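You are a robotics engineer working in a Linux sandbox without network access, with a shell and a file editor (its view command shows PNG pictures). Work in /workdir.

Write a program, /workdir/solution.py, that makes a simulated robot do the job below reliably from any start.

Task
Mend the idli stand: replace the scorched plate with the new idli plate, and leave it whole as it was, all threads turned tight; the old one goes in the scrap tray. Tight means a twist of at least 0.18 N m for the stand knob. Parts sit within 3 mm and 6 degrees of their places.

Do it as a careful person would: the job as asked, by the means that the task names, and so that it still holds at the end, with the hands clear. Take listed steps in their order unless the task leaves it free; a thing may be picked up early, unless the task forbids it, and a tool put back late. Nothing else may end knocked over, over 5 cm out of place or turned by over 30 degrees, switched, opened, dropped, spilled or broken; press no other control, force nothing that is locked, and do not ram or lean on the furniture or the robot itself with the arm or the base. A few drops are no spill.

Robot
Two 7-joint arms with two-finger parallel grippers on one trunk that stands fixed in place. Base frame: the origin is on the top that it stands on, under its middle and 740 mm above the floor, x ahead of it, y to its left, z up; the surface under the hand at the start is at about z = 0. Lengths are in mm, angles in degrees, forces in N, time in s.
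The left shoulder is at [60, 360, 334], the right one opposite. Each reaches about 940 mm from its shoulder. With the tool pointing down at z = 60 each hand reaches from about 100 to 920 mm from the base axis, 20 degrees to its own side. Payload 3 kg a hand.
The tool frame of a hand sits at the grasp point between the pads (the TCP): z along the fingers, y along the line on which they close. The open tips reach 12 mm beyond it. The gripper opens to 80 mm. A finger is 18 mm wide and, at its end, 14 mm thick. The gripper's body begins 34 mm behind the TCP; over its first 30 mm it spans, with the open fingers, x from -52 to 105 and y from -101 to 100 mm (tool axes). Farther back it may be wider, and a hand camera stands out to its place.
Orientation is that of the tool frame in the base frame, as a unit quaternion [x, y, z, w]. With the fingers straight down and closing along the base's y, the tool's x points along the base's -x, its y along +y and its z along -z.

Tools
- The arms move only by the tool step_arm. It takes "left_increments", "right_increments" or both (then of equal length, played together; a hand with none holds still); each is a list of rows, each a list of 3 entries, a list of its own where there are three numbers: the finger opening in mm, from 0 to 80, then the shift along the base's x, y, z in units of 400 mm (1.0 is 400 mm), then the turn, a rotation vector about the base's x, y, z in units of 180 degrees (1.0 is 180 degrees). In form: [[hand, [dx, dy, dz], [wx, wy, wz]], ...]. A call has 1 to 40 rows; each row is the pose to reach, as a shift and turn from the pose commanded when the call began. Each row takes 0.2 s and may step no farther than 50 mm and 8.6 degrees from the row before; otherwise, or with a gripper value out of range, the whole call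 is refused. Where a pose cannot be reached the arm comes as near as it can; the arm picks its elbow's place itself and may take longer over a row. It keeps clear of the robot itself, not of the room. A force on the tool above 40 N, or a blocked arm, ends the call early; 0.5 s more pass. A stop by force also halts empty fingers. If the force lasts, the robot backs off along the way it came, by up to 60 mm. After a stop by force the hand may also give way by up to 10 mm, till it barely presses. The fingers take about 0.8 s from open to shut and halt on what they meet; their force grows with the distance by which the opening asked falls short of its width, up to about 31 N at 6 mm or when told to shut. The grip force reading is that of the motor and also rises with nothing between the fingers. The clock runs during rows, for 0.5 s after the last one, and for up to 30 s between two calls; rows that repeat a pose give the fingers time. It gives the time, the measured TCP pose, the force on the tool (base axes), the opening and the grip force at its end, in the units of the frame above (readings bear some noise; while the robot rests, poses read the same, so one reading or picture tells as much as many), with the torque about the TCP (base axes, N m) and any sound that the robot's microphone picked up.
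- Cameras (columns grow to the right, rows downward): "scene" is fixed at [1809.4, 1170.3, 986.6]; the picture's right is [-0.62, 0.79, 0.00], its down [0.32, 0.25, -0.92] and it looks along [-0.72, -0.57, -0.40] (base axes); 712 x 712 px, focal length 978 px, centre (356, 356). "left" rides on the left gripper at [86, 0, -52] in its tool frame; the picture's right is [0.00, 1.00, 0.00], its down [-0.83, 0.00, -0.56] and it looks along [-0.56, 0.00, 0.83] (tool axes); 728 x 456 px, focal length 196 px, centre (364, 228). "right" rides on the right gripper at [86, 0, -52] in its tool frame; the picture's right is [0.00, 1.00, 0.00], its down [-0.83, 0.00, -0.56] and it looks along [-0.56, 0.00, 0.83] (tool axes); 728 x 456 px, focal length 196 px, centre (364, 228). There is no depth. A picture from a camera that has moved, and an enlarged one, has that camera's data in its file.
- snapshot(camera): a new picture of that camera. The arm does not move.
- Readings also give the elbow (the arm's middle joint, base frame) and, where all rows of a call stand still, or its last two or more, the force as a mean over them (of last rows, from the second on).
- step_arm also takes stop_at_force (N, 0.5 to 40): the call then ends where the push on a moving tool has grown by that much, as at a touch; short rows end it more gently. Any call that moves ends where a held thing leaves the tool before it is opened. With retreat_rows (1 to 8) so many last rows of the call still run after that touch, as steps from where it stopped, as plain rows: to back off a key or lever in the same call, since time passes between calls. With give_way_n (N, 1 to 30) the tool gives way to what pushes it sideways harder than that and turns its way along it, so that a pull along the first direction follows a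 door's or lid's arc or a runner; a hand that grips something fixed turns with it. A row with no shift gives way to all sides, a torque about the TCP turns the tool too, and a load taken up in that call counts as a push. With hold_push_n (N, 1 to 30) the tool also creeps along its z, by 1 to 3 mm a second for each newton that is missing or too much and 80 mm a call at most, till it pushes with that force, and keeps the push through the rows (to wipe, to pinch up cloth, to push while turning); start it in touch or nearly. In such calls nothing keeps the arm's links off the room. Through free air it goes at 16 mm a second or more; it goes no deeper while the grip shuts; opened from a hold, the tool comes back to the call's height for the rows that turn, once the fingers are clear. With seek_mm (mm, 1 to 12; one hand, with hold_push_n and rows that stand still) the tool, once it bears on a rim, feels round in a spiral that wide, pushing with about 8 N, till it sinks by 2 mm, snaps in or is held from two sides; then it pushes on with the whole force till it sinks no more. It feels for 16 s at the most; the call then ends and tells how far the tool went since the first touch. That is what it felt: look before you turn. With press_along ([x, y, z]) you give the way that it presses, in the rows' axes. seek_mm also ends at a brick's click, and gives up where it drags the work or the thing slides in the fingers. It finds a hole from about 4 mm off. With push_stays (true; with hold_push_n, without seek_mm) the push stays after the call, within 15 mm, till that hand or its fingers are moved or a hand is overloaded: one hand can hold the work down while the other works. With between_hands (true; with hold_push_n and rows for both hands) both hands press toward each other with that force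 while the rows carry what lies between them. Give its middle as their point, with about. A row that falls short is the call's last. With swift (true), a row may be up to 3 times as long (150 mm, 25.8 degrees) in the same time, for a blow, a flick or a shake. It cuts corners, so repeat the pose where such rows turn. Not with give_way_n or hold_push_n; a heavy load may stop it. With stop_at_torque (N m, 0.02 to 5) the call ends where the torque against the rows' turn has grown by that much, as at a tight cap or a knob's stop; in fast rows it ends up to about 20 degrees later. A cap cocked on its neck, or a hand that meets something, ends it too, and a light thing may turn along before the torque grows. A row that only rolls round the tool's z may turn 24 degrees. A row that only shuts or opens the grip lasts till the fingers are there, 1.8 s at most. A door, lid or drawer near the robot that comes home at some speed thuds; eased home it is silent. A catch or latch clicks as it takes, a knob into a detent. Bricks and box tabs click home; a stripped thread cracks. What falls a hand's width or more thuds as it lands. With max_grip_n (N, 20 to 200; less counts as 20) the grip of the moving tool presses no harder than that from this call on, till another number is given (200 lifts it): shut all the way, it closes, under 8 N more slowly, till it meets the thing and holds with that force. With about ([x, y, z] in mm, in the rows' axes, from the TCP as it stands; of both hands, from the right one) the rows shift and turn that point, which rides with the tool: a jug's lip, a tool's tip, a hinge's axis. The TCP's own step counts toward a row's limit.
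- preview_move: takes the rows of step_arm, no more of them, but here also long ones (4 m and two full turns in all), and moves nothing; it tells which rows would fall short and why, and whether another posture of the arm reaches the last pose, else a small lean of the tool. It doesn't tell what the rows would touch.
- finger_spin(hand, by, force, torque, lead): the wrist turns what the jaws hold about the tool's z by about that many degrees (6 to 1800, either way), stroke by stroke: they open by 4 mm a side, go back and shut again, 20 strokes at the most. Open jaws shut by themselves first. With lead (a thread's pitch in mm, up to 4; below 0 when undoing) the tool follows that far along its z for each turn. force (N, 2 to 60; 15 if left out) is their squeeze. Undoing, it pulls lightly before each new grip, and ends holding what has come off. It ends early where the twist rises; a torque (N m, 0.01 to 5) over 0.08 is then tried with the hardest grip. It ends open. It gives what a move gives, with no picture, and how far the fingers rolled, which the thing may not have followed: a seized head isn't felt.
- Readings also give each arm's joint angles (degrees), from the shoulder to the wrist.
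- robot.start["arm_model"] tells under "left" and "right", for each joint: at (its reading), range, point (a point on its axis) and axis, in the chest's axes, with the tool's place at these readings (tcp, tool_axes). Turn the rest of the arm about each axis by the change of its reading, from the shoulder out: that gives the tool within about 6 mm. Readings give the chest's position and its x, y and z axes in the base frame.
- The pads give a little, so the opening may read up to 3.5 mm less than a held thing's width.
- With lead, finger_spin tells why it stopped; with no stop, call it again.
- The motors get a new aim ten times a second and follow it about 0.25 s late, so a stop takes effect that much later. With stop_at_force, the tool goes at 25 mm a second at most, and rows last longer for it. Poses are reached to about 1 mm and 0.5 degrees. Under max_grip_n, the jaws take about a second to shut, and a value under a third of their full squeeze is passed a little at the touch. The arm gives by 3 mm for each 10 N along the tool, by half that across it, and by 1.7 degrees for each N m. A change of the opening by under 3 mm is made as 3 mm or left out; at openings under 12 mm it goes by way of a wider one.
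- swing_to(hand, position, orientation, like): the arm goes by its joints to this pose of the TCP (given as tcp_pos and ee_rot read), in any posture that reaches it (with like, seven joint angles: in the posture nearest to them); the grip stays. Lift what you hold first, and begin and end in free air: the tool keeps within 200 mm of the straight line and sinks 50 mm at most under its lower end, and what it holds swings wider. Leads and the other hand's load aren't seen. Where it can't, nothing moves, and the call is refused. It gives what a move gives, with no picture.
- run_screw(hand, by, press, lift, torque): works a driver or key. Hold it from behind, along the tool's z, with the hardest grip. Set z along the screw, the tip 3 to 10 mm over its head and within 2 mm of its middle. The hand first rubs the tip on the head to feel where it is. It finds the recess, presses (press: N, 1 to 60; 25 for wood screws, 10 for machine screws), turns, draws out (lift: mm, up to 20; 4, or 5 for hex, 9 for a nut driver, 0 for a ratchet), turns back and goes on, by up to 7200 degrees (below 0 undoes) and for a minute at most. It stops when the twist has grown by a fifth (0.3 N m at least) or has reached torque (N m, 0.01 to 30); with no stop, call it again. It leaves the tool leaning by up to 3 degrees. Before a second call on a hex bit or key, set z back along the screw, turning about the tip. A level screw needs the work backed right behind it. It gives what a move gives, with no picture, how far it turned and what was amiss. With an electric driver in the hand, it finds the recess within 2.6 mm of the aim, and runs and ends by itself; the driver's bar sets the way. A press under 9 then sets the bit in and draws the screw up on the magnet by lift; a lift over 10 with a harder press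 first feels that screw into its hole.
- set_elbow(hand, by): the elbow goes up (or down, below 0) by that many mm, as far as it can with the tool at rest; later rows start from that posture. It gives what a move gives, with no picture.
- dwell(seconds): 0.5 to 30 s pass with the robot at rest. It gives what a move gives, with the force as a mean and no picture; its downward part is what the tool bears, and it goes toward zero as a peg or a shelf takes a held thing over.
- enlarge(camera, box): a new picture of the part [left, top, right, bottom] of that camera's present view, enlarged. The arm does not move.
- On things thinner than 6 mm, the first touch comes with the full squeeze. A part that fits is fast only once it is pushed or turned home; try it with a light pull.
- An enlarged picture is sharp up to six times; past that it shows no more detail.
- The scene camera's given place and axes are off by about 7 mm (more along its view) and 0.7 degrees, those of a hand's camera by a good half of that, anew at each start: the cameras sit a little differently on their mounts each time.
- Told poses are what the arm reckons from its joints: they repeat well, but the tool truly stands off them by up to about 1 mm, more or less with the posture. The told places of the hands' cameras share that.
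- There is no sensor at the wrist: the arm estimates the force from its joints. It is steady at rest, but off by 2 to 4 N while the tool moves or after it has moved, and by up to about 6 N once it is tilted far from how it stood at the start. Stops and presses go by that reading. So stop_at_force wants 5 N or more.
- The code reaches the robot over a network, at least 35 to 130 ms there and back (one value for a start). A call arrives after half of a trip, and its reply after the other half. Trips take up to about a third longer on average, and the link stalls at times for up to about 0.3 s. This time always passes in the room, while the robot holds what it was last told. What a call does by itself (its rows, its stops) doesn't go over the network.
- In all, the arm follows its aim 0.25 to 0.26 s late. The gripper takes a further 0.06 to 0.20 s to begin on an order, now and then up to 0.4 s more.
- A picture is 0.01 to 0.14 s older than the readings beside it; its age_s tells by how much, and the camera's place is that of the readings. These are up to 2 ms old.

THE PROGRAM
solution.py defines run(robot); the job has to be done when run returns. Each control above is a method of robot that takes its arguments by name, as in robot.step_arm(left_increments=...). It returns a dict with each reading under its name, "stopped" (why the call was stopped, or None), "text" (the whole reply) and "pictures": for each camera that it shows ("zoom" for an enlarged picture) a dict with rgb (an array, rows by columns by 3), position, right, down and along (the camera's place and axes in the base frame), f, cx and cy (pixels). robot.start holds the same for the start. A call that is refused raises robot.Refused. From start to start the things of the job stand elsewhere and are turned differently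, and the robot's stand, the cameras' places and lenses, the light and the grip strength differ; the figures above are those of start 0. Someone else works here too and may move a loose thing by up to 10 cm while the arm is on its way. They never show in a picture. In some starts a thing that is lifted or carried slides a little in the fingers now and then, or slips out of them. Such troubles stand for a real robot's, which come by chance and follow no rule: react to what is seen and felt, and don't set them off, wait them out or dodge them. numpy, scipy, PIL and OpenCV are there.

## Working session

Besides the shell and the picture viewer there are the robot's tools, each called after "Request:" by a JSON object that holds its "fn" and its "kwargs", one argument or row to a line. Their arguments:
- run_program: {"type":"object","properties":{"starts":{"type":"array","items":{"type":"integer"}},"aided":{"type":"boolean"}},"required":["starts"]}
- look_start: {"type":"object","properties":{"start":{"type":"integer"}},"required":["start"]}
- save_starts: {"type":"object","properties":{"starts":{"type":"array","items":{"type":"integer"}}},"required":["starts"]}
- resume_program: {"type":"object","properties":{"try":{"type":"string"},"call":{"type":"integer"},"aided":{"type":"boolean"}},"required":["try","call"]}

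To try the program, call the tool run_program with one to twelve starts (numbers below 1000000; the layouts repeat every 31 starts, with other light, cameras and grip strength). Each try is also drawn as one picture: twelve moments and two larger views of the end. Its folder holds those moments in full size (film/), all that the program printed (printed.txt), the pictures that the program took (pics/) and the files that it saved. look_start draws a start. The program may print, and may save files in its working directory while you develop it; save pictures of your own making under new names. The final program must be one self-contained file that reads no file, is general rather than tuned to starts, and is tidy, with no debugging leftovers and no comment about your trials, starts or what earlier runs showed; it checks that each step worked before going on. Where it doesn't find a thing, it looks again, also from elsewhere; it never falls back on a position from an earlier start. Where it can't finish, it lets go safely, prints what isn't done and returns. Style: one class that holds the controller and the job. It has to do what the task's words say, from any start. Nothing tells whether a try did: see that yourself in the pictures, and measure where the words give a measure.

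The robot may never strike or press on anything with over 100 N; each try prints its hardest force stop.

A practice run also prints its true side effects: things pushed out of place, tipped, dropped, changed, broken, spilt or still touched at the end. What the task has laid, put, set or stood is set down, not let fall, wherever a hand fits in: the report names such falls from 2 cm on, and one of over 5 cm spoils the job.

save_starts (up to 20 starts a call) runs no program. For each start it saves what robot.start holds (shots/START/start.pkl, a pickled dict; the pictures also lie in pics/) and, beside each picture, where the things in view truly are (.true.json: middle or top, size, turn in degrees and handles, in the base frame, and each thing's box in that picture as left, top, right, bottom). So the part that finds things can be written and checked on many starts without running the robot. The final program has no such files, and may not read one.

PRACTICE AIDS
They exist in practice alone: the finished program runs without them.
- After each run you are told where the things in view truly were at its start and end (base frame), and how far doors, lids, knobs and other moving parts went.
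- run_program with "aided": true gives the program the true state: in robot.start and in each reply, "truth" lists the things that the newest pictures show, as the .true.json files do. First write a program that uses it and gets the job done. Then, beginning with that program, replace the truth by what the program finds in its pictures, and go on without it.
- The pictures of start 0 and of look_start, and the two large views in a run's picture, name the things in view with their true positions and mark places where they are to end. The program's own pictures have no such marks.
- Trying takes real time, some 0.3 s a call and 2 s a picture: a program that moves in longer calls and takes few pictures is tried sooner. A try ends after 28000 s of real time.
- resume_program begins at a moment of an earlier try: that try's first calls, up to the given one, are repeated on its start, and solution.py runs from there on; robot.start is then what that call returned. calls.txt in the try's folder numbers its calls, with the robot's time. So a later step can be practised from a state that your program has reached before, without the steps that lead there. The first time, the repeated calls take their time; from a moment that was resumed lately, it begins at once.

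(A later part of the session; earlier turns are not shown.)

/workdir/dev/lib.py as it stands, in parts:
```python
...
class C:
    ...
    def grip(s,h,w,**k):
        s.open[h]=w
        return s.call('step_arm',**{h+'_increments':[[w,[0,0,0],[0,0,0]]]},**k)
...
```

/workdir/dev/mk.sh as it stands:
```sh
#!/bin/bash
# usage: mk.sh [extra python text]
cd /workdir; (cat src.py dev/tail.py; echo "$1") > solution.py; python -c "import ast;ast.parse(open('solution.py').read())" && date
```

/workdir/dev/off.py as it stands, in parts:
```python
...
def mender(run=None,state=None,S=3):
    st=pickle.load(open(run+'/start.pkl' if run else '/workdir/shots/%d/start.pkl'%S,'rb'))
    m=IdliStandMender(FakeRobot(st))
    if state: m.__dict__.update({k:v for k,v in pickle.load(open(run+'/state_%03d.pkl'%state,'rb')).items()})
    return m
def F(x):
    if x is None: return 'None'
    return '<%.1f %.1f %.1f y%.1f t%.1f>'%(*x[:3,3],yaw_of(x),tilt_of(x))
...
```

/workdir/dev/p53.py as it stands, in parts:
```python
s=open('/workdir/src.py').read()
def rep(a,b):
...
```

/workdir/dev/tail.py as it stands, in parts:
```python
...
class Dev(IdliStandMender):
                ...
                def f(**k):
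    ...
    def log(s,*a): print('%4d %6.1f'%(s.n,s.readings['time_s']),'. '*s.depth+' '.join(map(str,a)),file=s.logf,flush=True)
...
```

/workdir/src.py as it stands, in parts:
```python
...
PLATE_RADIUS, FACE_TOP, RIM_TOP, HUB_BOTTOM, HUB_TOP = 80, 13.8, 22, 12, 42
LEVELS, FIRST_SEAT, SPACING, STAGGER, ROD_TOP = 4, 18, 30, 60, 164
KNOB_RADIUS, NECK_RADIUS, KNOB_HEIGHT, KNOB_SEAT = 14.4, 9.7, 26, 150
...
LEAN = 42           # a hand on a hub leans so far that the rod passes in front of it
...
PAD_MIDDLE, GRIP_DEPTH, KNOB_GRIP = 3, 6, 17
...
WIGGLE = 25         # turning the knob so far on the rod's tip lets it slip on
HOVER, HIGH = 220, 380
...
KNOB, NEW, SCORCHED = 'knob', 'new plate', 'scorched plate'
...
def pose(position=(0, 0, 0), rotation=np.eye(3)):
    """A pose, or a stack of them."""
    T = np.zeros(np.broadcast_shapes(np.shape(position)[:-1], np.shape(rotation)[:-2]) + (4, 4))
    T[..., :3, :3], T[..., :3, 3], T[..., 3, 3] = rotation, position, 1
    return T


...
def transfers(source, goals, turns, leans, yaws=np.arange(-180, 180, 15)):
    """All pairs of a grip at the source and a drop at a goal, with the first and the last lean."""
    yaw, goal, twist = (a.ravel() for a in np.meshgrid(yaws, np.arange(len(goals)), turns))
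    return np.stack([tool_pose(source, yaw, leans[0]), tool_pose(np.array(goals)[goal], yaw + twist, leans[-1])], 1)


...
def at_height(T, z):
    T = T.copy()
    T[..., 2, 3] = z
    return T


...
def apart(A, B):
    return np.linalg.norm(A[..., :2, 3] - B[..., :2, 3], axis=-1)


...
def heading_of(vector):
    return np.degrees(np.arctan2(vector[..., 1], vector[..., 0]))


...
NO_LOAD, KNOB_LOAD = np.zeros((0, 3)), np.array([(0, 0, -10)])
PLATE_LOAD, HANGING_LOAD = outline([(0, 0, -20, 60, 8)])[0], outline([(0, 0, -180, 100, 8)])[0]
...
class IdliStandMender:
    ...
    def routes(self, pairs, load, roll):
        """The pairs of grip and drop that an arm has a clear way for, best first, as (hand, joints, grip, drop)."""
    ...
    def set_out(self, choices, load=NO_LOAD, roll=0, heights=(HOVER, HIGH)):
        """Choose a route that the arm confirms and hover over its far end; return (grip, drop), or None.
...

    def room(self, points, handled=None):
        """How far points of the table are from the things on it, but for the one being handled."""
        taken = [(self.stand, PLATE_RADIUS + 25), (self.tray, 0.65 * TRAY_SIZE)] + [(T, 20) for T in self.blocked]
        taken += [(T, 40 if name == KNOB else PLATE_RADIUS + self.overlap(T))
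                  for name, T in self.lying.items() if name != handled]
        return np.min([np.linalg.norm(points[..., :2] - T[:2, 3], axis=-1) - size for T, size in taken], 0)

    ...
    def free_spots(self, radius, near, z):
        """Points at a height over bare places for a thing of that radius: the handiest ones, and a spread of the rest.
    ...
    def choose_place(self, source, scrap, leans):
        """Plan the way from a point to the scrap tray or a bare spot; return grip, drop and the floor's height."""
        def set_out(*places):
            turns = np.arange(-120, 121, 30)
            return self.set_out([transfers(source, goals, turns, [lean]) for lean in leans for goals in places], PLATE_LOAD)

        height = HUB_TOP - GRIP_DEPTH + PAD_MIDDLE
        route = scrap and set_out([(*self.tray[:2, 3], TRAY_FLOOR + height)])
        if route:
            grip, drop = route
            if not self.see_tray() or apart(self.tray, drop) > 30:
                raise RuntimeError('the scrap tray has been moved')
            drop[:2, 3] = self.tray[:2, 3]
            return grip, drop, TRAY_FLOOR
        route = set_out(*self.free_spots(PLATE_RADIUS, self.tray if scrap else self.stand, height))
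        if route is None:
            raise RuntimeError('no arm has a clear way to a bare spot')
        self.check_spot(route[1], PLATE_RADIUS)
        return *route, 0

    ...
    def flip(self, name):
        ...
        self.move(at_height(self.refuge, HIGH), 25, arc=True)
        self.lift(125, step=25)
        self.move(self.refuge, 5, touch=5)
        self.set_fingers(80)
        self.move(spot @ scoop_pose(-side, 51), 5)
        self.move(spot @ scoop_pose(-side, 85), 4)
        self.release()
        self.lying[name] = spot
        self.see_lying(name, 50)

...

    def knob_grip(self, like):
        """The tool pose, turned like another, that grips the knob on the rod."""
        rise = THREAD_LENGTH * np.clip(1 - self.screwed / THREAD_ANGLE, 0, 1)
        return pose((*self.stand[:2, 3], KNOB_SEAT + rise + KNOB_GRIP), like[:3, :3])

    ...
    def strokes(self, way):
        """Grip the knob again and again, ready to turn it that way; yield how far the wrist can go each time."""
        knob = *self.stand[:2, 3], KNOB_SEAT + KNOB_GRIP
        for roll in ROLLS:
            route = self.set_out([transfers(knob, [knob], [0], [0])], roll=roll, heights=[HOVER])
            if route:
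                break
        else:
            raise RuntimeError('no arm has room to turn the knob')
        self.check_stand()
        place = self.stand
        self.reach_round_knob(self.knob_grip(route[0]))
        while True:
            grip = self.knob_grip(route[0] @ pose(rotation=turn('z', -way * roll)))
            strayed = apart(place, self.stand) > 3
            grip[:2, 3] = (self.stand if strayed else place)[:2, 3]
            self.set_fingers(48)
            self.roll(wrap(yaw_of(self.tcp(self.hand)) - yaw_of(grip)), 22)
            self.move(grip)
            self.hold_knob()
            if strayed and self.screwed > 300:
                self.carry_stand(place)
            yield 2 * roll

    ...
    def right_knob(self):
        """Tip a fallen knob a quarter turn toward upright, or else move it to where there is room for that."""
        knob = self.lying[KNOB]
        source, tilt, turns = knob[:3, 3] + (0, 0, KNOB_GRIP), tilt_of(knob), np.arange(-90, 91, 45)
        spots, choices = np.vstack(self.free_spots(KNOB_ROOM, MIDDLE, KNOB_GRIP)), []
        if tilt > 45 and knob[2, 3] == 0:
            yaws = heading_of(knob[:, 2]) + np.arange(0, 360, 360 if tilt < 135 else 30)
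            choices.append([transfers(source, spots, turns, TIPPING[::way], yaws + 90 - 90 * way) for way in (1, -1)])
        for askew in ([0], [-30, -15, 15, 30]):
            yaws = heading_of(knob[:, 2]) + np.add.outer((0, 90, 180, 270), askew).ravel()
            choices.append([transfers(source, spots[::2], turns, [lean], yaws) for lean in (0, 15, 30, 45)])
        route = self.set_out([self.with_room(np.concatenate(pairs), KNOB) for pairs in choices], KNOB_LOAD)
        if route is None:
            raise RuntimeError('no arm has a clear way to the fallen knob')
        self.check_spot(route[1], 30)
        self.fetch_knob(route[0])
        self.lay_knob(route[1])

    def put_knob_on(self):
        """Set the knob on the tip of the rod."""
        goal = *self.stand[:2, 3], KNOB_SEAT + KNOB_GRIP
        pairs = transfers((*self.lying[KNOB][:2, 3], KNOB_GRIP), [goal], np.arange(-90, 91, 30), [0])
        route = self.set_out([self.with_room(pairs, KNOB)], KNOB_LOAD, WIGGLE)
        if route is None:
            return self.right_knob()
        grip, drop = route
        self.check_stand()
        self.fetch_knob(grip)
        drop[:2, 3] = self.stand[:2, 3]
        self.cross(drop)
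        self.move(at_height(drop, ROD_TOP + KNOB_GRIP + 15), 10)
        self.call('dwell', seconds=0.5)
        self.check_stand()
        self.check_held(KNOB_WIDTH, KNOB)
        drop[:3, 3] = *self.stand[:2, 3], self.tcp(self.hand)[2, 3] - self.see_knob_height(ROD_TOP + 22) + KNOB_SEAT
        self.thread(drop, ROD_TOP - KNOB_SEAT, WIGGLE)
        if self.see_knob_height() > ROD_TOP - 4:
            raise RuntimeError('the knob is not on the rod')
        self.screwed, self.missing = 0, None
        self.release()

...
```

```bash
cd /workdir; dev/mk.sh "RESUME='/workdir/runs/054_start230/state_075.pkl'
def HOOK(d):
    mv=d.move; so=d.set_out; co=d.close_on
    def tr(tag):
        T=d.robot.snapshot(camera='scene')['truth']
        d.log(tag,_fmt(d.tcp(d.hand)),d.readings[d.hand+'_gripper_width'],d.readings[d.hand+'_wrist_force'],[(t['name'][-10:],t['centre'],t.get('tilt')) for t in T if 'foot' in t['name'] or 'knob' in t['name'] or (t['name']=='idli plate' and t['centre'][1]>150)])
    def m(*a,**k):
        r=mv(*a,**k)
        if NEW not in d.lying and d.opening[d.hand]<30: tr('MOVE')
        return r
    def c(name,width):
        for o in (20,16,12,8,4):
            d.set_fingers(o); tr('FING')
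        co(name,width); tr('SHUT')
    d.set_out=lambda ch,*a,**k: so([np.concatenate(ch)],*a,**k)
    d.move=m; d.close_on=c; d.flip(NEW)
"
```

```text
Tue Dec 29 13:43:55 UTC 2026
```

Request:
{"fn": "resume_program", "kwargs": {
  "try": "054_start230",
  "call": 75,
  "aided": true
}}

```text
start 230: the program ran to its end; ended at 219 s after 59 calls; force stops 0; side effects: none; picture: runs/057_start230/film.png
truly, at the start (base frame, mm): idli stand foot middle [321.0, 104.0, 82.0], turned -65.0 degrees; idli plate middle [345.0, 268.0, 21.0], turned 29.0 degrees; idli plate middle [321.0, 104.0, 69.0], turned 18.0 degrees; idli plate middle [322.0, 104.0, 99.0], turned -31.0 degrees; idli plate middle [321.0, 104.0, 129.0], turned 29.0 degrees; stand knob middle [321.0, 104.0, 163.0], turned -64.0 degrees; scorched plate middle [322.0, 104.0, 39.0], turned -32.0 degrees; scrap top [301.0, -154.0, 4.0], turned -102.0 degrees; idli stand leaflet middle [659.0, 3.0, 133.0], turned -98.0 degrees; scrap tray middle [301.0, -154.0, 14.0], turned -102.0 degrees
truly, at the end (base frame, mm): idli stand foot middle [311.0, 86.0, 82.0], turned -62.0 degrees; idli plate middle [404.0, 458.0, 21.0], turned 3.0 degrees; idli plate middle [312.0, 85.0, 69.0], turned 22.0 degrees; idli plate middle [312.0, 85.0, 99.0], turned -27.0 degrees; idli plate middle [312.0, 85.0, 129.0], turned 33.0 degrees; stand knob middle [311.0, 86.0, 163.0], turned -60.0 degrees; scorched plate middle [312.0, 85.0, 39.0], turned -29.0 degrees
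```

```bash
cd /workdir; grep -v EXTRA runs/057_start230/log.txt | cut -c1-230 | head -22
```

```text
  75  132.6 > flip new plate
  79  137.8 . set_out l -> (<381.3 328.7 48.0 y-30.6 t136.0>,<451.5 434.5 48.0 y60.0 t136.0>) [ -1  -4   2 116 -20 106  62]
  84  145.4 . see_lying l new plate 110 -> <346.4 267.7 42.2 y179.8 t179.1> q0.42
  87  149.7 . see_lying l new plate 20 -> <345.3 268.2 42.4 y179.3 t179.6> q0.42
 103  175.0 . MOVE <325.0 233.9 133.2 y-30.3 t158.1> 23.7 [2.3, -0.2, 1.0] [('stand foot', [321.0, 104.0, 82.0], 0), ('idli plate', [316.0, 225.0, 72.0], 117), ('stand knob', [321.0, 104.0, 163.0], 0)]
 105  176.6 . FING <325.0 234.0 133.2 y-30.3 t158.1> 19.8 [2.3, -0.3, 0.9] [('stand foot', [321.0, 104.0, 82.0], 0), ('idli plate', [316.0, 224.0, 72.0], 116), ('stand knob', [321.0, 104.0, 163.0], 0)]
 107  178.1 . FING <325.3 233.5 133.1 y-30.3 t158.1> 15.9 [2.4, 0.1, 1.9] [('stand foot', [321.0, 104.0, 82.0], 0), ('idli plate', [316.0, 223.0, 73.0], 115), ('stand knob', [321.0, 104.0, 163.0], 0)]
 109  179.6 . FING <325.3 233.6 133.1 y-30.3 t158.1> 11.7 [2.3, 0.3, 2.0] [('stand foot', [321.0, 104.0, 82.0], 0), ('idli plate', [315.0, 222.0, 73.0], 114), ('stand knob', [321.0, 104.0, 163.0], 0)]
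 111  181.2 . FING <325.3 233.6 133.1 y-30.3 t158.1> 7.5 [2.3, 0.4, 2.1] [('stand foot', [321.0, 104.0, 82.0], 0), ('idli plate', [314.0, 222.0, 74.0], 113), ('stand knob', [321.0, 104.0, 163.0], 0)]
 113  182.9 . FING <325.4 233.8 133.5 y-30.7 t158.0> 1.8 [3.0, 0.5, 4.5] [('stand foot', [311.0, 86.0, 82.0], 0), ('idli plate', [315.0, 223.0, 74.0], 112), ('stand knob', [311.0, 86.0, 163.0], 0)]
 114  184.5 . close_on l new plate (0.70,14) -> None <324.7 233.6 133.4 y-30.6 t158.1> 1.8 34.3
 115  184.5 . SHUT <324.7 233.6 133.4 y-30.6 t158.1> 1.8 [3.1, 1.3, 1.9] [('stand foot', [311.0, 86.0, 82.0], 0), ('idli plate', [314.0, 222.0, 75.0], 112), ('stand knob', [311.0, 86.0, 163.0], 0)]
 117  186.7 . MOVE <348.2 272.3 143.1 y-30.7 t158.1> 1.8 [2.0, 0.1, 0.1] [('stand foot', [311.0, 86.0, 82.0], 0), ('idli plate', [338.0, 261.0, 84.0], 112), ('stand knob', [311.0, 86.0, 163.0], 0)]
 119  191.4 . MOVE <348.0 272.4 380.1 y-30.4 t157.8> 1.8 [2.4, 0.6, -0.7] [('stand foot', [311.0, 86.0, 82.0], 0), ('idli plate', [338.0, 261.0, 321.0], 112), ('stand knob', [311.0, 86.0, 163.0], 0)]
 121  196.4 . MOVE <425.3 449.6 380.3 y60.0 t135.7> 1.8 [1.6, -0.6, 0.3] [('stand foot', [311.0, 86.0, 82.0], 0), ('idli plate', [382.0, 471.0, 343.0], 46), ('stand knob', [311.0, 86.0, 163.0], 0)]
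 123  200.7 . MOVE <425.0 449.5 125.0 y60.0 t135.8> 1.8 [3.9, -0.3, -1.5] [('stand foot', [311.0, 86.0, 82.0], 0), ('idli plate', [382.0, 471.0, 87.0], 46), ('stand knob', [311.0, 86.0, 163.0], 0)]
 124  200.7 . STOP step_arm left [425.8, 449.4, 100.7] F [3.5, 1.6, -0.3] M [-0.06, 0.21, 0.22] w 1.8 stopped in row 10 (left hand): the force on the tool changed by as much as was asked; the commanded pose now l {}
 125  203.4 . MOVE <425.8 449.4 100.7 y60.1 t135.6> 1.8 [3.5, 1.6, -0.3] [('stand foot', [311.0, 86.0, 82.0], 0), ('idli plate', [383.0, 471.0, 63.0], 46), ('stand knob', [311.0, 86.0, 163.0], 0)]
 133  217.4 . see_lying l new plate 50 -> <403.3 459.1 -0.5 y-87.6 t1.2> q0.52
 134  217.4 TRUTH stand foot [311, 86, 82] y-62 t0 | idli plate [404, 458, 21] y3 t0 | idli plate [312, 85, 69] y22 t0 | idli plate [312, 85, 99] y-27 t0 | idli plate [312, 85, 129] y33 t0 | stand knob [311, 86, 163] y-60 t0 | che
```

```bash
cd /workdir; sed -i 's/self.see_lying(name, 50)/self.see_lying(name, 90)/' src.py; cp src.py dev/src_v13.py; cp src.py solution.py; python -m pyflakes solution.py 2>/dev/null; awk 'length>128' solution.py | wc -l
```

```text
0
```

Request:
{"fn": "run_program", "kwargs": {
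  "starts": [310,311,312,313,314,315,316,317,318,319,320,321]
}}

```text
start 310: the program ran to its end; ended at 1357 s after 931 calls; force stops 0; side effects: none; picture: runs/058_start310/film.png
truly, at the start (base frame, mm): idli stand foot middle [372.0, -166.0, 82.0], turned 34.0 degrees; idli plate middle [221.0, -155.0, 21.0], turned 91.0 degrees; idli plate middle [372.0, -165.0, 69.0], turned 94.0 degrees; idli plate middle [371.0, -165.0, 99.0], turned 34.0 degrees; idli plate middle [371.0, -165.0, 129.0], turned 94.0 degrees; stand knob middle [372.0, -166.0, 163.0], turned 34.0 degrees; scorched plate middle [372.0, -166.0, 39.0], turned 34.0 degrees; scrap top [196.0, 125.0, 4.0], turned 11.0 degrees
truly, at the end (base frame, mm): idli stand foot middle [370.0, -166.0, 82.0], turned 36.0 degrees; idli plate middle [370.0, -166.0, 39.0], turned 35.0 degrees; idli plate middle [371.0, -166.0, 69.0], turned 95.0 degrees; idli plate middle [371.0, -166.0, 99.0], turned 34.0 degrees; idli plate middle [371.0, -166.0, 129.0], turned 94.0 degrees; stand knob middle [370.0, -166.0, 163.0], turned -11.0 degrees; scorched plate middle [197.0, 124.0, 25.0], turned 46.0 degrees; scrap top [196.0, 125.0, 4.0], turned 11.0 degrees
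put knob on: the left hand stopped in row 7 (left hand): the held thing left the tool; the commanded pose is now the measured one
Done: the stand is mended, its knob tightened with about 0.38 N m.

start 311: the program ran to its end; ended at 1158 s after 803 calls; force stops 0; side effects: none; picture: runs/058_start311/film.png
truly, at the start (base frame, mm): idli stand foot middle [258.0, 187.0, 82.0], turned -145.0 degrees; idli plate middle [358.0, 203.0, 21.0], turned -153.0 degrees; idli plate middle [259.0, 187.0, 69.0], turned -75.0 degrees; idli plate middle [259.0, 187.0, 99.0], turned -134.0 degrees; idli plate middle [259.0, 187.0, 129.0], turned -73.0 degrees; stand knob middle [258.0, 187.0, 163.0], turned -125.0 degrees; scorched plate middle [258.0, 187.0, 39.0], turned -127.0 degrees; scrap top [237.0, -123.0, 4.0], turned -54.0 degrees; idli stand leaflet middle [651.0, 0.0, 133.0], turned -99.0 degrees
truly, at the end (base frame, mm): idli stand foot middle [260.0, 188.0, 82.0], turned -136.0 degrees; idli plate middle [260.0, 188.0, 39.0], turned -133.0 degrees; idli plate middle [261.0, 188.0, 69.0], turned -73.0 degrees; idli plate middle [260.0, 188.0, 99.0], turned -134.0 degrees; idli plate middle [261.0, 188.0, 129.0], turned -74.0 degrees; stand knob middle [260.0, 188.0, 163.0], turned -100.0 degrees; scorched plate middle [238.0, -122.0, 25.0], turned -111.0 degrees; scrap top [237.0, -123.0, 4.0], turned -54.0 degrees
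Done: the stand is mended, its knob tightened with about 0.55 N m.

start 312: the program ran to its end; ended at 1227 s after 813 calls; force stops 0; side effects: none; picture: runs/058_start312/film.png
truly, at the start (base frame, mm): idli stand foot middle [322.0, -223.0, 82.0], turned 70.0 degrees; idli plate middle [260.0, -318.0, 24.0], turned 115.0 degrees; idli plate middle [321.0, -223.0, 69.0], turned 130.0 degrees; idli plate middle [322.0, -223.0, 99.0], turned 70.0 degrees; idli plate middle [322.0, -222.0, 129.0], turned 130.0 degrees; stand knob middle [322.0, -223.0, 163.0], turned 70.0 degrees; scorched plate middle [321.0, -223.0, 39.0], turned 69.0 degrees; scrap top [188.0, 70.0, 4.0], turned 88.0 degrees
truly, at the end (base frame, mm): idli stand foot middle [322.0, -224.0, 82.0], turned 72.0 degrees; idli plate middle [322.0, -223.0, 39.0], turned 71.0 degrees; idli plate middle [322.0, -224.0, 69.0], turned 130.0 degrees; idli plate middle [322.0, -223.0, 99.0], turned 70.0 degrees; idli plate middle [322.0, -223.0, 129.0], turned 130.0 degrees; stand knob middle [322.0, -224.0, 163.0], turned 113.0 degrees; scorched plate middle [188.0, 70.0, 25.0], turned 59.0 degrees; scrap top [188.0, 70.0, 4.0], turned 88.0 degrees
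put knob on: the fingers missed the knob
Done: the stand is mended, its knob tightened with about 0.37 N m.

start 313: the program ran to its end; ended at 1175 s after 773 calls; force stops 0; side effects: none; picture: runs/058_start313/film.png
truly, at the start (base frame, mm): idli stand foot middle [369.0, 231.0, 82.0], turned -36.0 degrees; idli plate middle [245.0, 368.0, 21.0], turned -78.0 degrees; idli plate middle [369.0, 232.0, 69.0], turned 24.0 degrees; idli plate middle [369.0, 232.0, 99.0], turned -36.0 degrees; idli plate middle [369.0, 232.0, 129.0], turned 24.0 degrees; stand knob middle [369.0, 231.0, 163.0], turned -36.0 degrees; scorched plate middle [369.0, 231.0, 39.0], turned -36.0 degrees; scrap top [270.0, -13.0, 4.0], turned -89.0 degrees; idli stand leaflet middle [660.0, 242.0, 133.0], turned -86.0 degrees
truly, at the end (base frame, mm): idli stand foot middle [368.0, 232.0, 82.0], turned -35.0 degrees; idli plate middle [368.0, 232.0, 39.0], turned -36.0 degrees; idli plate middle [368.0, 232.0, 69.0], turned 24.0 degrees; idli plate middle [368.0, 232.0, 99.0], turned -36.0 degrees; idli plate middle [369.0, 232.0, 129.0], turned 24.0 degrees; stand knob middle [368.0, 232.0, 163.0], turned 4.0 degrees; scorched plate middle [270.0, -14.0, 25.0], turned -30.0 degrees; scrap top [270.0, -13.0, 4.0], turned -89.0 degrees
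Done: the stand is mended, its knob tightened with about 0.43 N m.

start 314: the program ran to its end; ended at 1086 s after 760 calls; force stops 1, the hardest at 40 N; side effects: none; picture: runs/058_start314/film.png
truly, at the start (base frame, mm): idli plate middle [252.0, -2.0, 21.0], turned -107.0 degrees; idli plate middle [132.0, -186.0, 69.0], turned -36.0 degrees; idli plate middle [132.0, -185.0, 99.0], turned -95.0 degrees; idli plate middle [133.0, -186.0, 129.0], turned -35.0 degrees; stand knob middle [132.0, -186.0, 163.0], turned -95.0 degrees; scorched plate middle [132.0, -186.0, 39.0], turned -95.0 degrees; scrap top [311.0, -436.0, 4.0], turned -119.0 degrees; idli stand leaflet middle [648.0, -247.0, 133.0], turned -83.0 degrees; scrap tray middle [311.0, -436.0, 14.0], turned -119.0 degrees
truly, at the end (base frame, mm): idli stand foot middle [132.0, -186.0, 82.0], turned -95.0 degrees; idli plate middle [132.0, -186.0, 39.0], turned -95.0 degrees; idli plate middle [132.0, -186.0, 69.0], turned 85.0 degrees; idli plate middle [132.0, -186.0, 99.0], turned -95.0 degrees; idli plate middle [133.0, -186.0, 129.0], turned -35.0 degrees; stand knob middle [132.0, -186.0, 163.0], turned -62.0 degrees; scorched plate middle [311.0, -436.0, 25.0], turned -112.0 degrees; scrap top [311.0, -437.0, 4.0], turned -119.0 degrees
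Done: the stand is mended, its knob tightened with about 0.32 N m.

start 315: the program ran to its end; ended at 1146 s after 754 calls; force stops 0; side effects: none; picture: runs/058_start315/film.png
truly, at the start (base frame, mm): idli stand foot middle [236.0, 135.0, 82.0], turned -109.0 degrees; idli plate middle [337.0, 285.0, 21.0], turned -91.0 degrees; idli plate middle [237.0, 135.0, 69.0], turned -49.0 degrees; idli plate middle [237.0, 135.0, 99.0], turned -109.0 degrees; idli plate middle [237.0, 135.0, 129.0], turned -49.0 degrees; stand knob middle [236.0, 135.0, 163.0], turned -109.0 degrees; scorched plate middle [236.0, 135.0, 39.0], turned -109.0 degrees; idli stand leaflet middle [649.0, 159.0, 133.0], turned -97.0 degrees
truly, at the end (base frame, mm): idli stand foot middle [236.0, 134.0, 82.0], turned -109.0 degrees; idli plate middle [236.0, 134.0, 39.0], turned -109.0 degrees; idli plate middle [236.0, 135.0, 69.0], turned -49.0 degrees; idli plate middle [237.0, 134.0, 99.0], turned -109.0 degrees; idli plate middle [237.0, 134.0, 129.0], turned -50.0 degrees; stand knob middle [236.0, 134.0, 163.0], turned -72.0 degrees; scorched plate middle [274.0, -131.0, 25.0], turned -106.0 degrees; scrap top [273.0, -131.0, 4.0], turned -82.0 degrees
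Done: the stand is mended, its knob tightened with about 0.35 N m.

start 316: the program ran to its end; ended at 3047 s after 2049 calls; force stops 0; side effects: none; picture: runs/058_start316/film.png
truly, at the start (base frame, mm): idli stand foot middle [157.0, 178.0, 82.0], turned -132.0 degrees; idli plate middle [265.0, 414.0, 21.0], turned -88.0 degrees; idli plate middle [157.0, 178.0, 69.0], turned -72.0 degrees; idli plate middle [157.0, 178.0, 99.0], turned -131.0 degrees; idli plate middle [157.0, 178.0, 129.0], turned -71.0 degrees; stand knob middle [157.0, 178.0, 163.0], turned -132.0 degrees; scorched plate middle [157.0, 178.0, 39.0], turned -132.0 degrees; scrap top [288.0, -79.0, 4.0], turned -101.0 degrees; idli stand leaflet middle [605.0, 23.0, 133.0], turned -80.0 degrees
truly, at the end (base frame, mm): idli stand foot middle [158.0, 180.0, 82.0], turned -127.0 degrees; idli plate middle [158.0, 181.0, 39.0], turned -128.0 degrees; idli plate middle [158.0, 181.0, 69.0], turned 173.0 degrees; idli plate middle [158.0, 181.0, 99.0], turned -127.0 degrees; idli plate middle [157.0, 181.0, 129.0], turned -67.0 degrees; stand knob middle [640.0, 630.0, 13.0], turned 127.0 degrees; scorched plate middle [289.0, -79.0, 25.0], turned -128.0 degrees; scrap top [288.0, -79.0, 4.0], turned -101.0 degrees
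restack: the new plate is not where it was
put knob on: the right hand stopped in row 9 (right hand): the held thing left the tool; the commanded pose is now the measured one
Not done: the knob has not been screwed on tight; the work has not been looked over.

start 317: the program ran to its end; ended at 1138 s after 741 calls; force stops 0; side effects: none; picture: runs/058_start317/film.png
truly, at the start (base frame, mm): idli stand foot middle [214.0, 120.0, 82.0], turned -112.0 degrees; idli plate middle [257.0, 241.0, 23.0], turned -68.0 degrees; idli plate middle [215.0, 120.0, 69.0], turned -52.0 degrees; idli plate middle [215.0, 120.0, 99.0], turned -112.0 degrees; idli plate middle [215.0, 120.0, 129.0], turned -52.0 degrees; stand knob middle [214.0, 120.0, 163.0], turned -112.0 degrees; scorched plate middle [215.0, 120.0, 39.0], turned -113.0 degrees; scrap top [242.0, -149.0, 4.0], turned -100.0 degrees; idli stand leaflet middle [619.0, -65.0, 133.0], turned -85.0 degrees
truly, at the end (base frame, mm): idli stand foot middle [216.0, 120.0, 82.0], turned -112.0 degrees; idli plate middle [216.0, 120.0, 39.0], turned -112.0 degrees; idli plate middle [215.0, 120.0, 69.0], turned -52.0 degrees; idli plate middle [215.0, 120.0, 99.0], turned -112.0 degrees; idli plate middle [216.0, 120.0, 129.0], turned -53.0 degrees; stand knob middle [216.0, 120.0, 163.0], turned -74.0 degrees; scorched plate middle [241.0, -151.0, 25.0], turned -117.0 degrees; scrap top [240.0, -151.0, 4.0], turned -100.0 degrees
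Done: the stand is mended, its knob tightened with about 0.35 N m.

start 318: the program ran to its end; ended at 1377 s after 921 calls; force stops 0; side effects: none; picture: runs/058_start318/film.png
truly, at the start (base frame, mm): idli stand foot middle [359.0, 176.0, 82.0], turned 21.0 degrees; idli plate middle [242.0, 323.0, 21.0], turned -115.0 degrees; idli plate middle [360.0, 177.0, 69.0], turned 86.0 degrees; idli plate middle [360.0, 177.0, 99.0], turned 27.0 degrees; idli plate middle [359.0, 177.0, 129.0], turned 87.0 degrees; stand knob middle [359.0, 176.0, 163.0], turned 14.0 degrees; scorched plate middle [359.0, 177.0, 39.0], turned 33.0 degrees; idli stand leaflet middle [653.0, 180.0, 133.0], turned -87.0 degrees
truly, at the end (base frame, mm): idli stand foot middle [359.0, 176.0, 82.0], turned 22.0 degrees; idli plate middle [359.0, 176.0, 39.0], turned -92.0 degrees; idli plate middle [359.0, 177.0, 69.0], turned 89.0 degrees; idli plate middle [360.0, 177.0, 99.0], turned 28.0 degrees; idli plate middle [360.0, 177.0, 129.0], turned 88.0 degrees; stand knob middle [359.0, 176.0, 163.0], turned -5.0 degrees; scorched plate middle [298.0, -147.0, 25.0], turned 39.0 degrees; scrap top [298.0, -146.0, 4.0], turned -106.0 degrees
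put knob on: the right hand stopped in row 12 (right hand): the held thing left the tool; the commanded pose is now the measured one
Done: the stand is mended, its knob tightened with about 0.43 N m.

start 319: the program ran to its end; ended at 1134 s after 759 calls; force stops 0; side effects: none; picture: runs/058_start319/film.png
truly, at the start (base frame, mm): idli plate middle [358.0, 357.0, 21.0], turned -100.0 degrees; idli plate middle [163.0, 146.0, 69.0], turned -71.0 degrees; idli plate middle [164.0, 147.0, 99.0], turned -131.0 degrees; idli plate middle [164.0, 146.0, 129.0], turned -71.0 degrees; stand knob middle [163.0, 147.0, 163.0], turned -131.0 degrees; scorched plate middle [163.0, 147.0, 39.0], turned -131.0 degrees; scrap top [260.0, -141.0, 4.0], turned -69.0 degrees; idli stand leaflet middle [603.0, 44.0, 133.0], turned -93.0 degrees
truly, at the end (base frame, mm): idli stand foot middle [166.0, 147.0, 82.0], turned -128.0 degrees; idli plate middle [166.0, 147.0, 39.0], turned -129.0 degrees; idli plate middle [165.0, 147.0, 69.0], turned -70.0 degrees; idli plate middle [166.0, 146.0, 99.0], turned -130.0 degrees; idli plate middle [166.0, 146.0, 129.0], turned -70.0 degrees; stand knob middle [166.0, 147.0, 163.0], turned -85.0 degrees; scorched plate middle [261.0, -141.0, 25.0], turned -135.0 degrees; scrap top [260.0, -141.0, 4.0], turned -69.0 degrees
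Done: the stand is mended, its knob tightened with about 0.37 N m.

start 320: the program ran to its end; ended at 1157 s after 817 calls; force stops 0; side effects: none; picture: runs/058_start320/film.png
truly, at the start (base frame, mm): idli stand foot middle [270.0, 24.0, 82.0], turned -108.0 degrees; idli plate middle [414.0, 283.0, 21.0], turned -101.0 degrees; idli plate middle [270.0, 24.0, 69.0], turned -48.0 degrees; idli plate middle [271.0, 25.0, 99.0], turned -108.0 degrees; idli plate middle [271.0, 24.0, 129.0], turned -48.0 degrees; stand knob middle [270.0, 24.0, 163.0], turned -108.0 degrees; scorched plate middle [270.0, 24.0, 39.0], turned -108.0 degrees; scrap top [259.0, -218.0, 4.0], turned -103.0 degrees; idli stand leaflet middle [655.0, -40.0, 133.0], turned -84.0 degrees
truly, at the end (base frame, mm): idli stand foot middle [273.0, 25.0, 82.0], turned -107.0 degrees; idli plate middle [273.0, 25.0, 39.0], turned -107.0 degrees; idli plate middle [273.0, 26.0, 69.0], turned -48.0 degrees; idli plate middle [273.0, 26.0, 99.0], turned -108.0 degrees; idli plate middle [273.0, 25.0, 129.0], turned -48.0 degrees; stand knob middle [273.0, 25.0, 163.0], turned -113.0 degrees; scorched plate middle [260.0, -219.0, 25.0], turned -105.0 degrees; scrap top [259.0, -218.0, 4.0], turned -103.0 degrees
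restack: the left hand stopped in row 9 (left hand): the held thing left the tool; the commanded pose is now the measured one
restack: the left hand stopped in row 14 (left hand): the held thing left the tool; the commanded pose is now the measured one
Done: the stand is mended, its knob tightened with about 0.32 N m.

start 321: the program ran to its end; ended at 1201 s after 813 calls; force stops 0; side effects: none; picture: runs/058_start321/film.png
truly, at the start (base frame, mm): idli stand foot middle [323.0, 163.0, 82.0], turned -91.0 degrees; idli plate middle [389.0, 333.0, 21.0], turned -79.0 degrees; idli plate middle [323.0, 163.0, 69.0], turned -31.0 degrees; idli plate middle [324.0, 164.0, 99.0], turned -91.0 degrees; idli plate middle [324.0, 164.0, 129.0], turned -31.0 degrees; stand knob middle [323.0, 163.0, 163.0], turned -91.0 degrees; scorched plate middle [323.0, 163.0, 39.0], turned -91.0 degrees; scrap top [187.0, -61.0, 4.0], turned -93.0 degrees; idli stand leaflet middle [636.0, 252.0, 133.0], turned -96.0 degrees
truly, at the end (base frame, mm): idli plate middle [325.0, 167.0, 39.0], turned 149.0 degrees; idli plate middle [325.0, 166.0, 69.0], turned -32.0 degrees; idli plate middle [325.0, 166.0, 99.0], turned -92.0 degrees; idli plate middle [326.0, 166.0, 129.0], turned -32.0 degrees; stand knob middle [325.0, 166.0, 163.0], turned -112.0 degrees; scorched plate middle [187.0, -61.0, 25.0], turned -105.0 degrees; scrap top [187.0, -61.0, 4.0], turned -93.0 degrees
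Done: the stand is mended, its knob tightened with about 0.37 N m.
```

View /workdir/runs/058_start316/film.png

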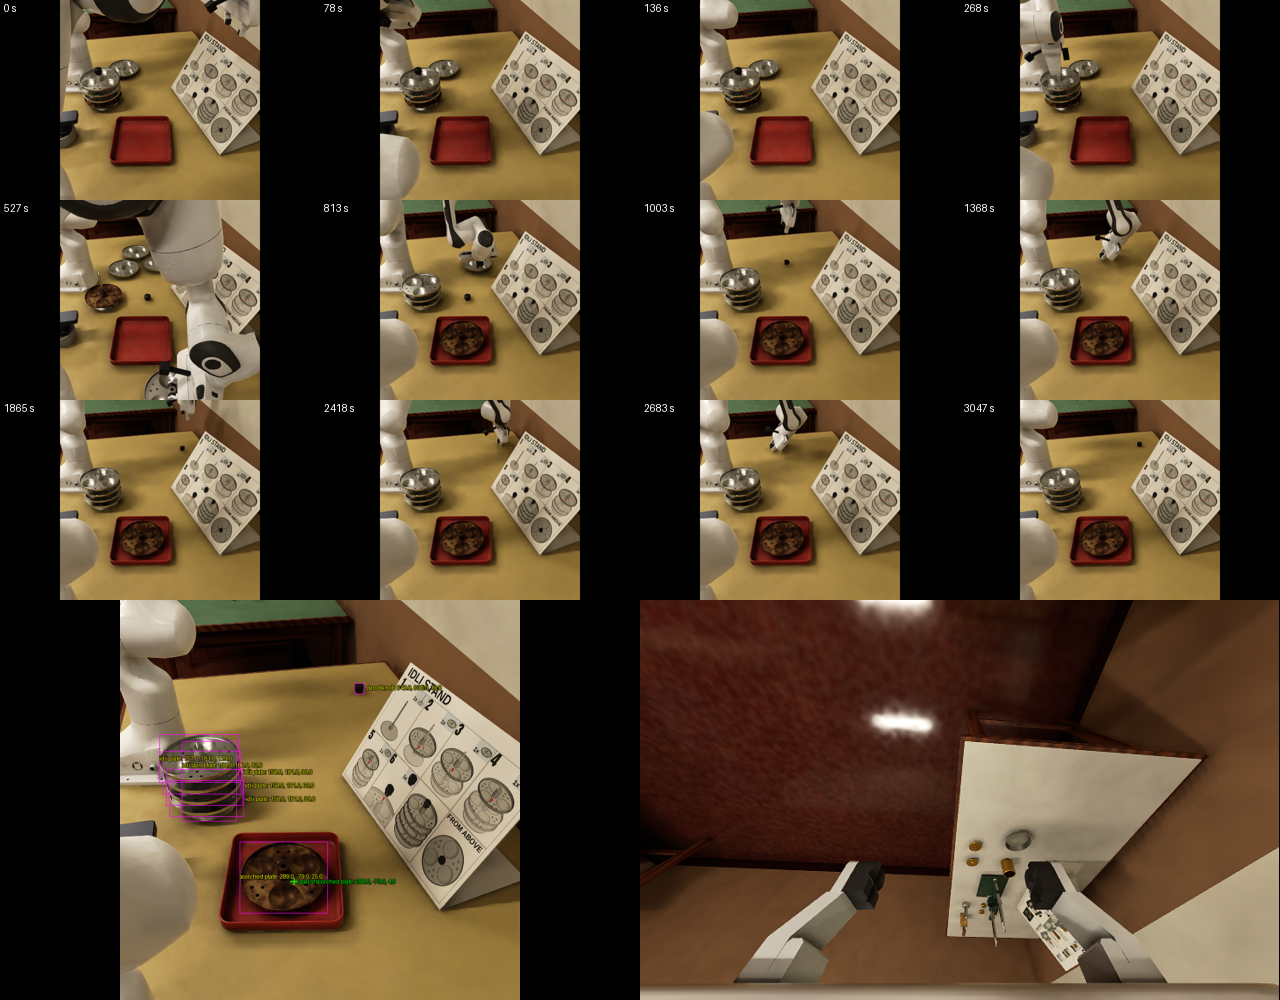

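```bash
cd /workdir; awk '{print $NF}' runs/058_start316/calls.txt | sort | uniq -c; grep -n -v -E 'step_arm$|dwell$|enlarge$|swing_to$|preview_move$|snapshot$' runs/058_start31[46]/calls.txt | head -20; ls runs/058_start316/pics | wc -l
```

```text
    465 dwell
    264 enlarge
    179 preview_move
      7 snapshot
   1045 step_arm
     89 swing_to
548
```

```bash
cd /workdir; cat > dev/p54.py <<'E'
s=open('/workdir/src.py').read()
def rep(a,b):
    global s
    assert s.count(a)==1,(s.count(a),a)
    s=s.replace(a,b)
rep('''    def room(self, points, handled=None):
''','''    def stopovers(self, spots, goal, lean, load, roll=0):
        """Those of the spots from which the arms have the most ways on to the goal."""
        if not len(spots):
            return spots
        self.cruise = HOVER
        pairs = np.concatenate([transfers(spot, [goal], (-60, 0, 60), [lean], np.arange(-180, 180, 30)) for spot in spots])
        starts = [grip[:3, 3] for _, _, grip, _ in self.routes(pairs, load, roll)]
        spots, counts = np.unique(np.reshape(starts, (-1, 3)), axis=0, return_counts=True)
        return spots[counts > counts.max(initial=0) / 3]

    def room(self, points, handled=None):
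''')
rep('''        route = set_out(*self.free_spots(PLATE_RADIUS, self.tray if scrap else self.stand, height))
        if route is None:
''','''        goal = at_height(self.tray if scrap else self.stand, FIRST_SEAT + height)
        places = self.free_spots(PLATE_RADIUS, goal, height)
        if apart(pose(source), goal) > 30:
            places = *(self.stopovers(spots, goal[:3, 3], LEAN, PLATE_LOAD) for spots in places), *places
        route = set_out(*filter(len, places))
        if route is None:
''')
rep('''        """Tip a fallen knob a quarter turn toward upright, or else move it to where there is room for that."""''',
'''        """Tip a fallen knob a quarter turn toward upright, or else move it to a handier place."""''')
rep('''        for askew in ([0], [-30, -15, 15, 30]):
            yaws = heading_of(knob[:, 2]) + np.add.outer((0, 90, 180, 270), askew).ravel()
            choices.append([transfers(source, spots[::2], turns, [lean], yaws) for lean in (0, 15, 30, 45)])
''','''        handy = self.stopovers(spots, self.knob_seat(), 0, KNOB_LOAD, WIGGLE)
        for askew, places in itertools.product(([0], [-30, -15, 15, 30]), filter(len, (handy, spots[:12], spots[12::2]))):
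            yaws = heading_of(knob[:, 2]) + np.add.outer((0, 90, 180, 270), askew).ravel()
            choices.append([transfers(source, places, turns, [lean], yaws) for lean in (0, 15, 30, 45)])
''')
rep('''    def knob_grip(self, like):
''','''    def knob_seat(self):
        """Where the TCP is when it grips the knob that is screwed down."""
        return np.array([*self.stand[:2, 3], KNOB_SEAT + KNOB_GRIP])

    def knob_grip(self, like):
''')
rep('''        return pose((*self.stand[:2, 3], KNOB_SEAT + rise + KNOB_GRIP), like[:3, :3])''','''        return pose(self.knob_seat() + (0, 0, rise), like[:3, :3])''')
assert s.count('knob = *self.stand[:2, 3], KNOB_SEAT + KNOB_GRIP')==3
s=s.replace('knob = *self.stand[:2, 3], KNOB_SEAT + KNOB_GRIP','knob = self.knob_seat()')
rep('''        goal = *self.stand[:2, 3], KNOB_SEAT + KNOB_GRIP
        pairs = transfers((*self.lying[KNOB][:2, 3], KNOB_GRIP), [goal], np.arange(-90, 91, 30), [0])
''','''        pairs = transfers((*self.lying[KNOB][:2, 3], KNOB_GRIP), [self.knob_seat()], np.arange(-90, 91, 30), [0])
''')
open('/workdir/src.py','w').write(s)
E
python dev/p54.py; cat > /tmp/t.py <<'E'
import sys,time; sys.path.insert(0,'/workdir/dev')
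from off import *
class Stop(Exception): pass
def plan(m,f,*a):
    """first route the planner would take"""
    def so(choices,load=NO_LOAD,roll=0,heights=(HOVER,HIGH)):
        for m.cruise,pairs in itertools.product(heights,filter(len,choices)):
            r=m.routes(pairs,load,roll)
            if r: m.got=r[0]; raise Stop
        return None
    m.set_out=so; m.got=None
    try: f(*a)
    except Stop: return m.got
    except RuntimeError as e: return None
def state_before(run,what):
    L=[int(l.split()[0]) for l in open(run+'/log.txt') if l[12:].startswith('> '+what)]
    return L[0]
if __name__=='__main__':
  run='/workdir/runs/044_start99'
  m=mender(run,state_before(run,'put_knob_on')); m.hand='right'
  print(F(m.stand),F(m.lying[KNOB]))
  for xy in ((400,350),(640,630),(330,560),(500,-400)):
    m.lying[KNOB]=pose((*xy,0))
    for k in range(4):
        t=time.process_time(); r=plan(m,m.put_knob_on)
        if r is None: print('none'); break
        print(xy,r[0],F(r[2]),F(r[3]),'%.1fs'%(time.process_time()-t)); m.hand=r[0]
        if apart(r[3],m.stand)<5: break
        m.lying[KNOB]=pose((*r[3][:2,3],0))
E
python /tmp/t.py; cp src.py /tmp/new.py; cp dev/src_v13.py src.py; echo OLD; python /tmp/t.py; cp /tmp/new.py src.py
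```

```text
<158.9 180.2 0.0 y-0.0 t0.0> <360.0 186.0 0.0 y-0.0 t0.0>
(400, 350) right <400.0 350.0 17.0 y105.0 t180.0> <158.9 180.2 167.0 y105.0 t180.0> 0.3s
(640, 630) left <640.0 630.0 17.0 y90.0 t135.0> <440.0 310.0 17.0 y90.0 t135.0> 2.0s
(640, 630) right <440.0 310.0 17.0 y-135.0 t180.0> <158.9 180.2 167.0 y-135.0 t180.0> 0.2s
(330, 560) left <330.0 560.0 17.0 y-0.0 t150.0> <350.0 330.0 17.0 y-0.0 t150.0> 2.2s
(330, 560) right <350.0 330.0 17.0 y150.0 t180.0> <158.9 180.2 167.0 y150.0 t180.0> 0.3s
(500, -400) right <500.0 -400.0 17.0 y135.0 t180.0> <158.9 180.2 167.0 y135.0 t180.0> 0.2s
OLD
<158.9 180.2 0.0 y-0.0 t0.0> <360.0 186.0 0.0 y-0.0 t0.0>
(400, 350) right <400.0 350.0 17.0 y105.0 t180.0> <158.9 180.2 167.0 y105.0 t180.0> 0.3s
(640, 630) left <640.0 630.0 17.0 y-0.0 t180.0> <510.0 570.0 17.0 y-0.0 t180.0> 0.9s
(640, 630) left <510.0 570.0 17.0 y-0.0 t180.0> <650.0 590.0 17.0 y-0.0 t180.0> 1.1s
(640, 630) left <650.0 590.0 17.0 y-0.0 t180.0> <490.0 540.0 17.0 y-0.0 t180.0> 0.8s
(640, 630) left <490.0 540.0 17.0 y-0.0 t150.0> <300.0 560.0 17.0 y-0.0 t150.0> 1.0s
(330, 560) left <330.0 560.0 17.0 y90.0 t135.0> <120.0 600.0 17.0 y90.0 t135.0> 0.7s
(330, 560) left <120.0 600.0 17.0 y90.0 t135.0> <430.0 430.0 17.0 y90.0 t135.0> 0.4s
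(330, 560) left <430.0 430.0 17.0 y90.0 t150.0> <540.0 440.0 17.0 y90.0 t150.0> 1.0s
(330, 560) left <540.0 440.0 17.0 y90.0 t150.0> <580.0 540.0 17.0 y90.0 t150.0> 0.7s
(500, -400) right <500.0 -400.0 17.0 y135.0 t180.0> <158.9 180.2 167.0 y135.0 t180.0> 0.2s
```

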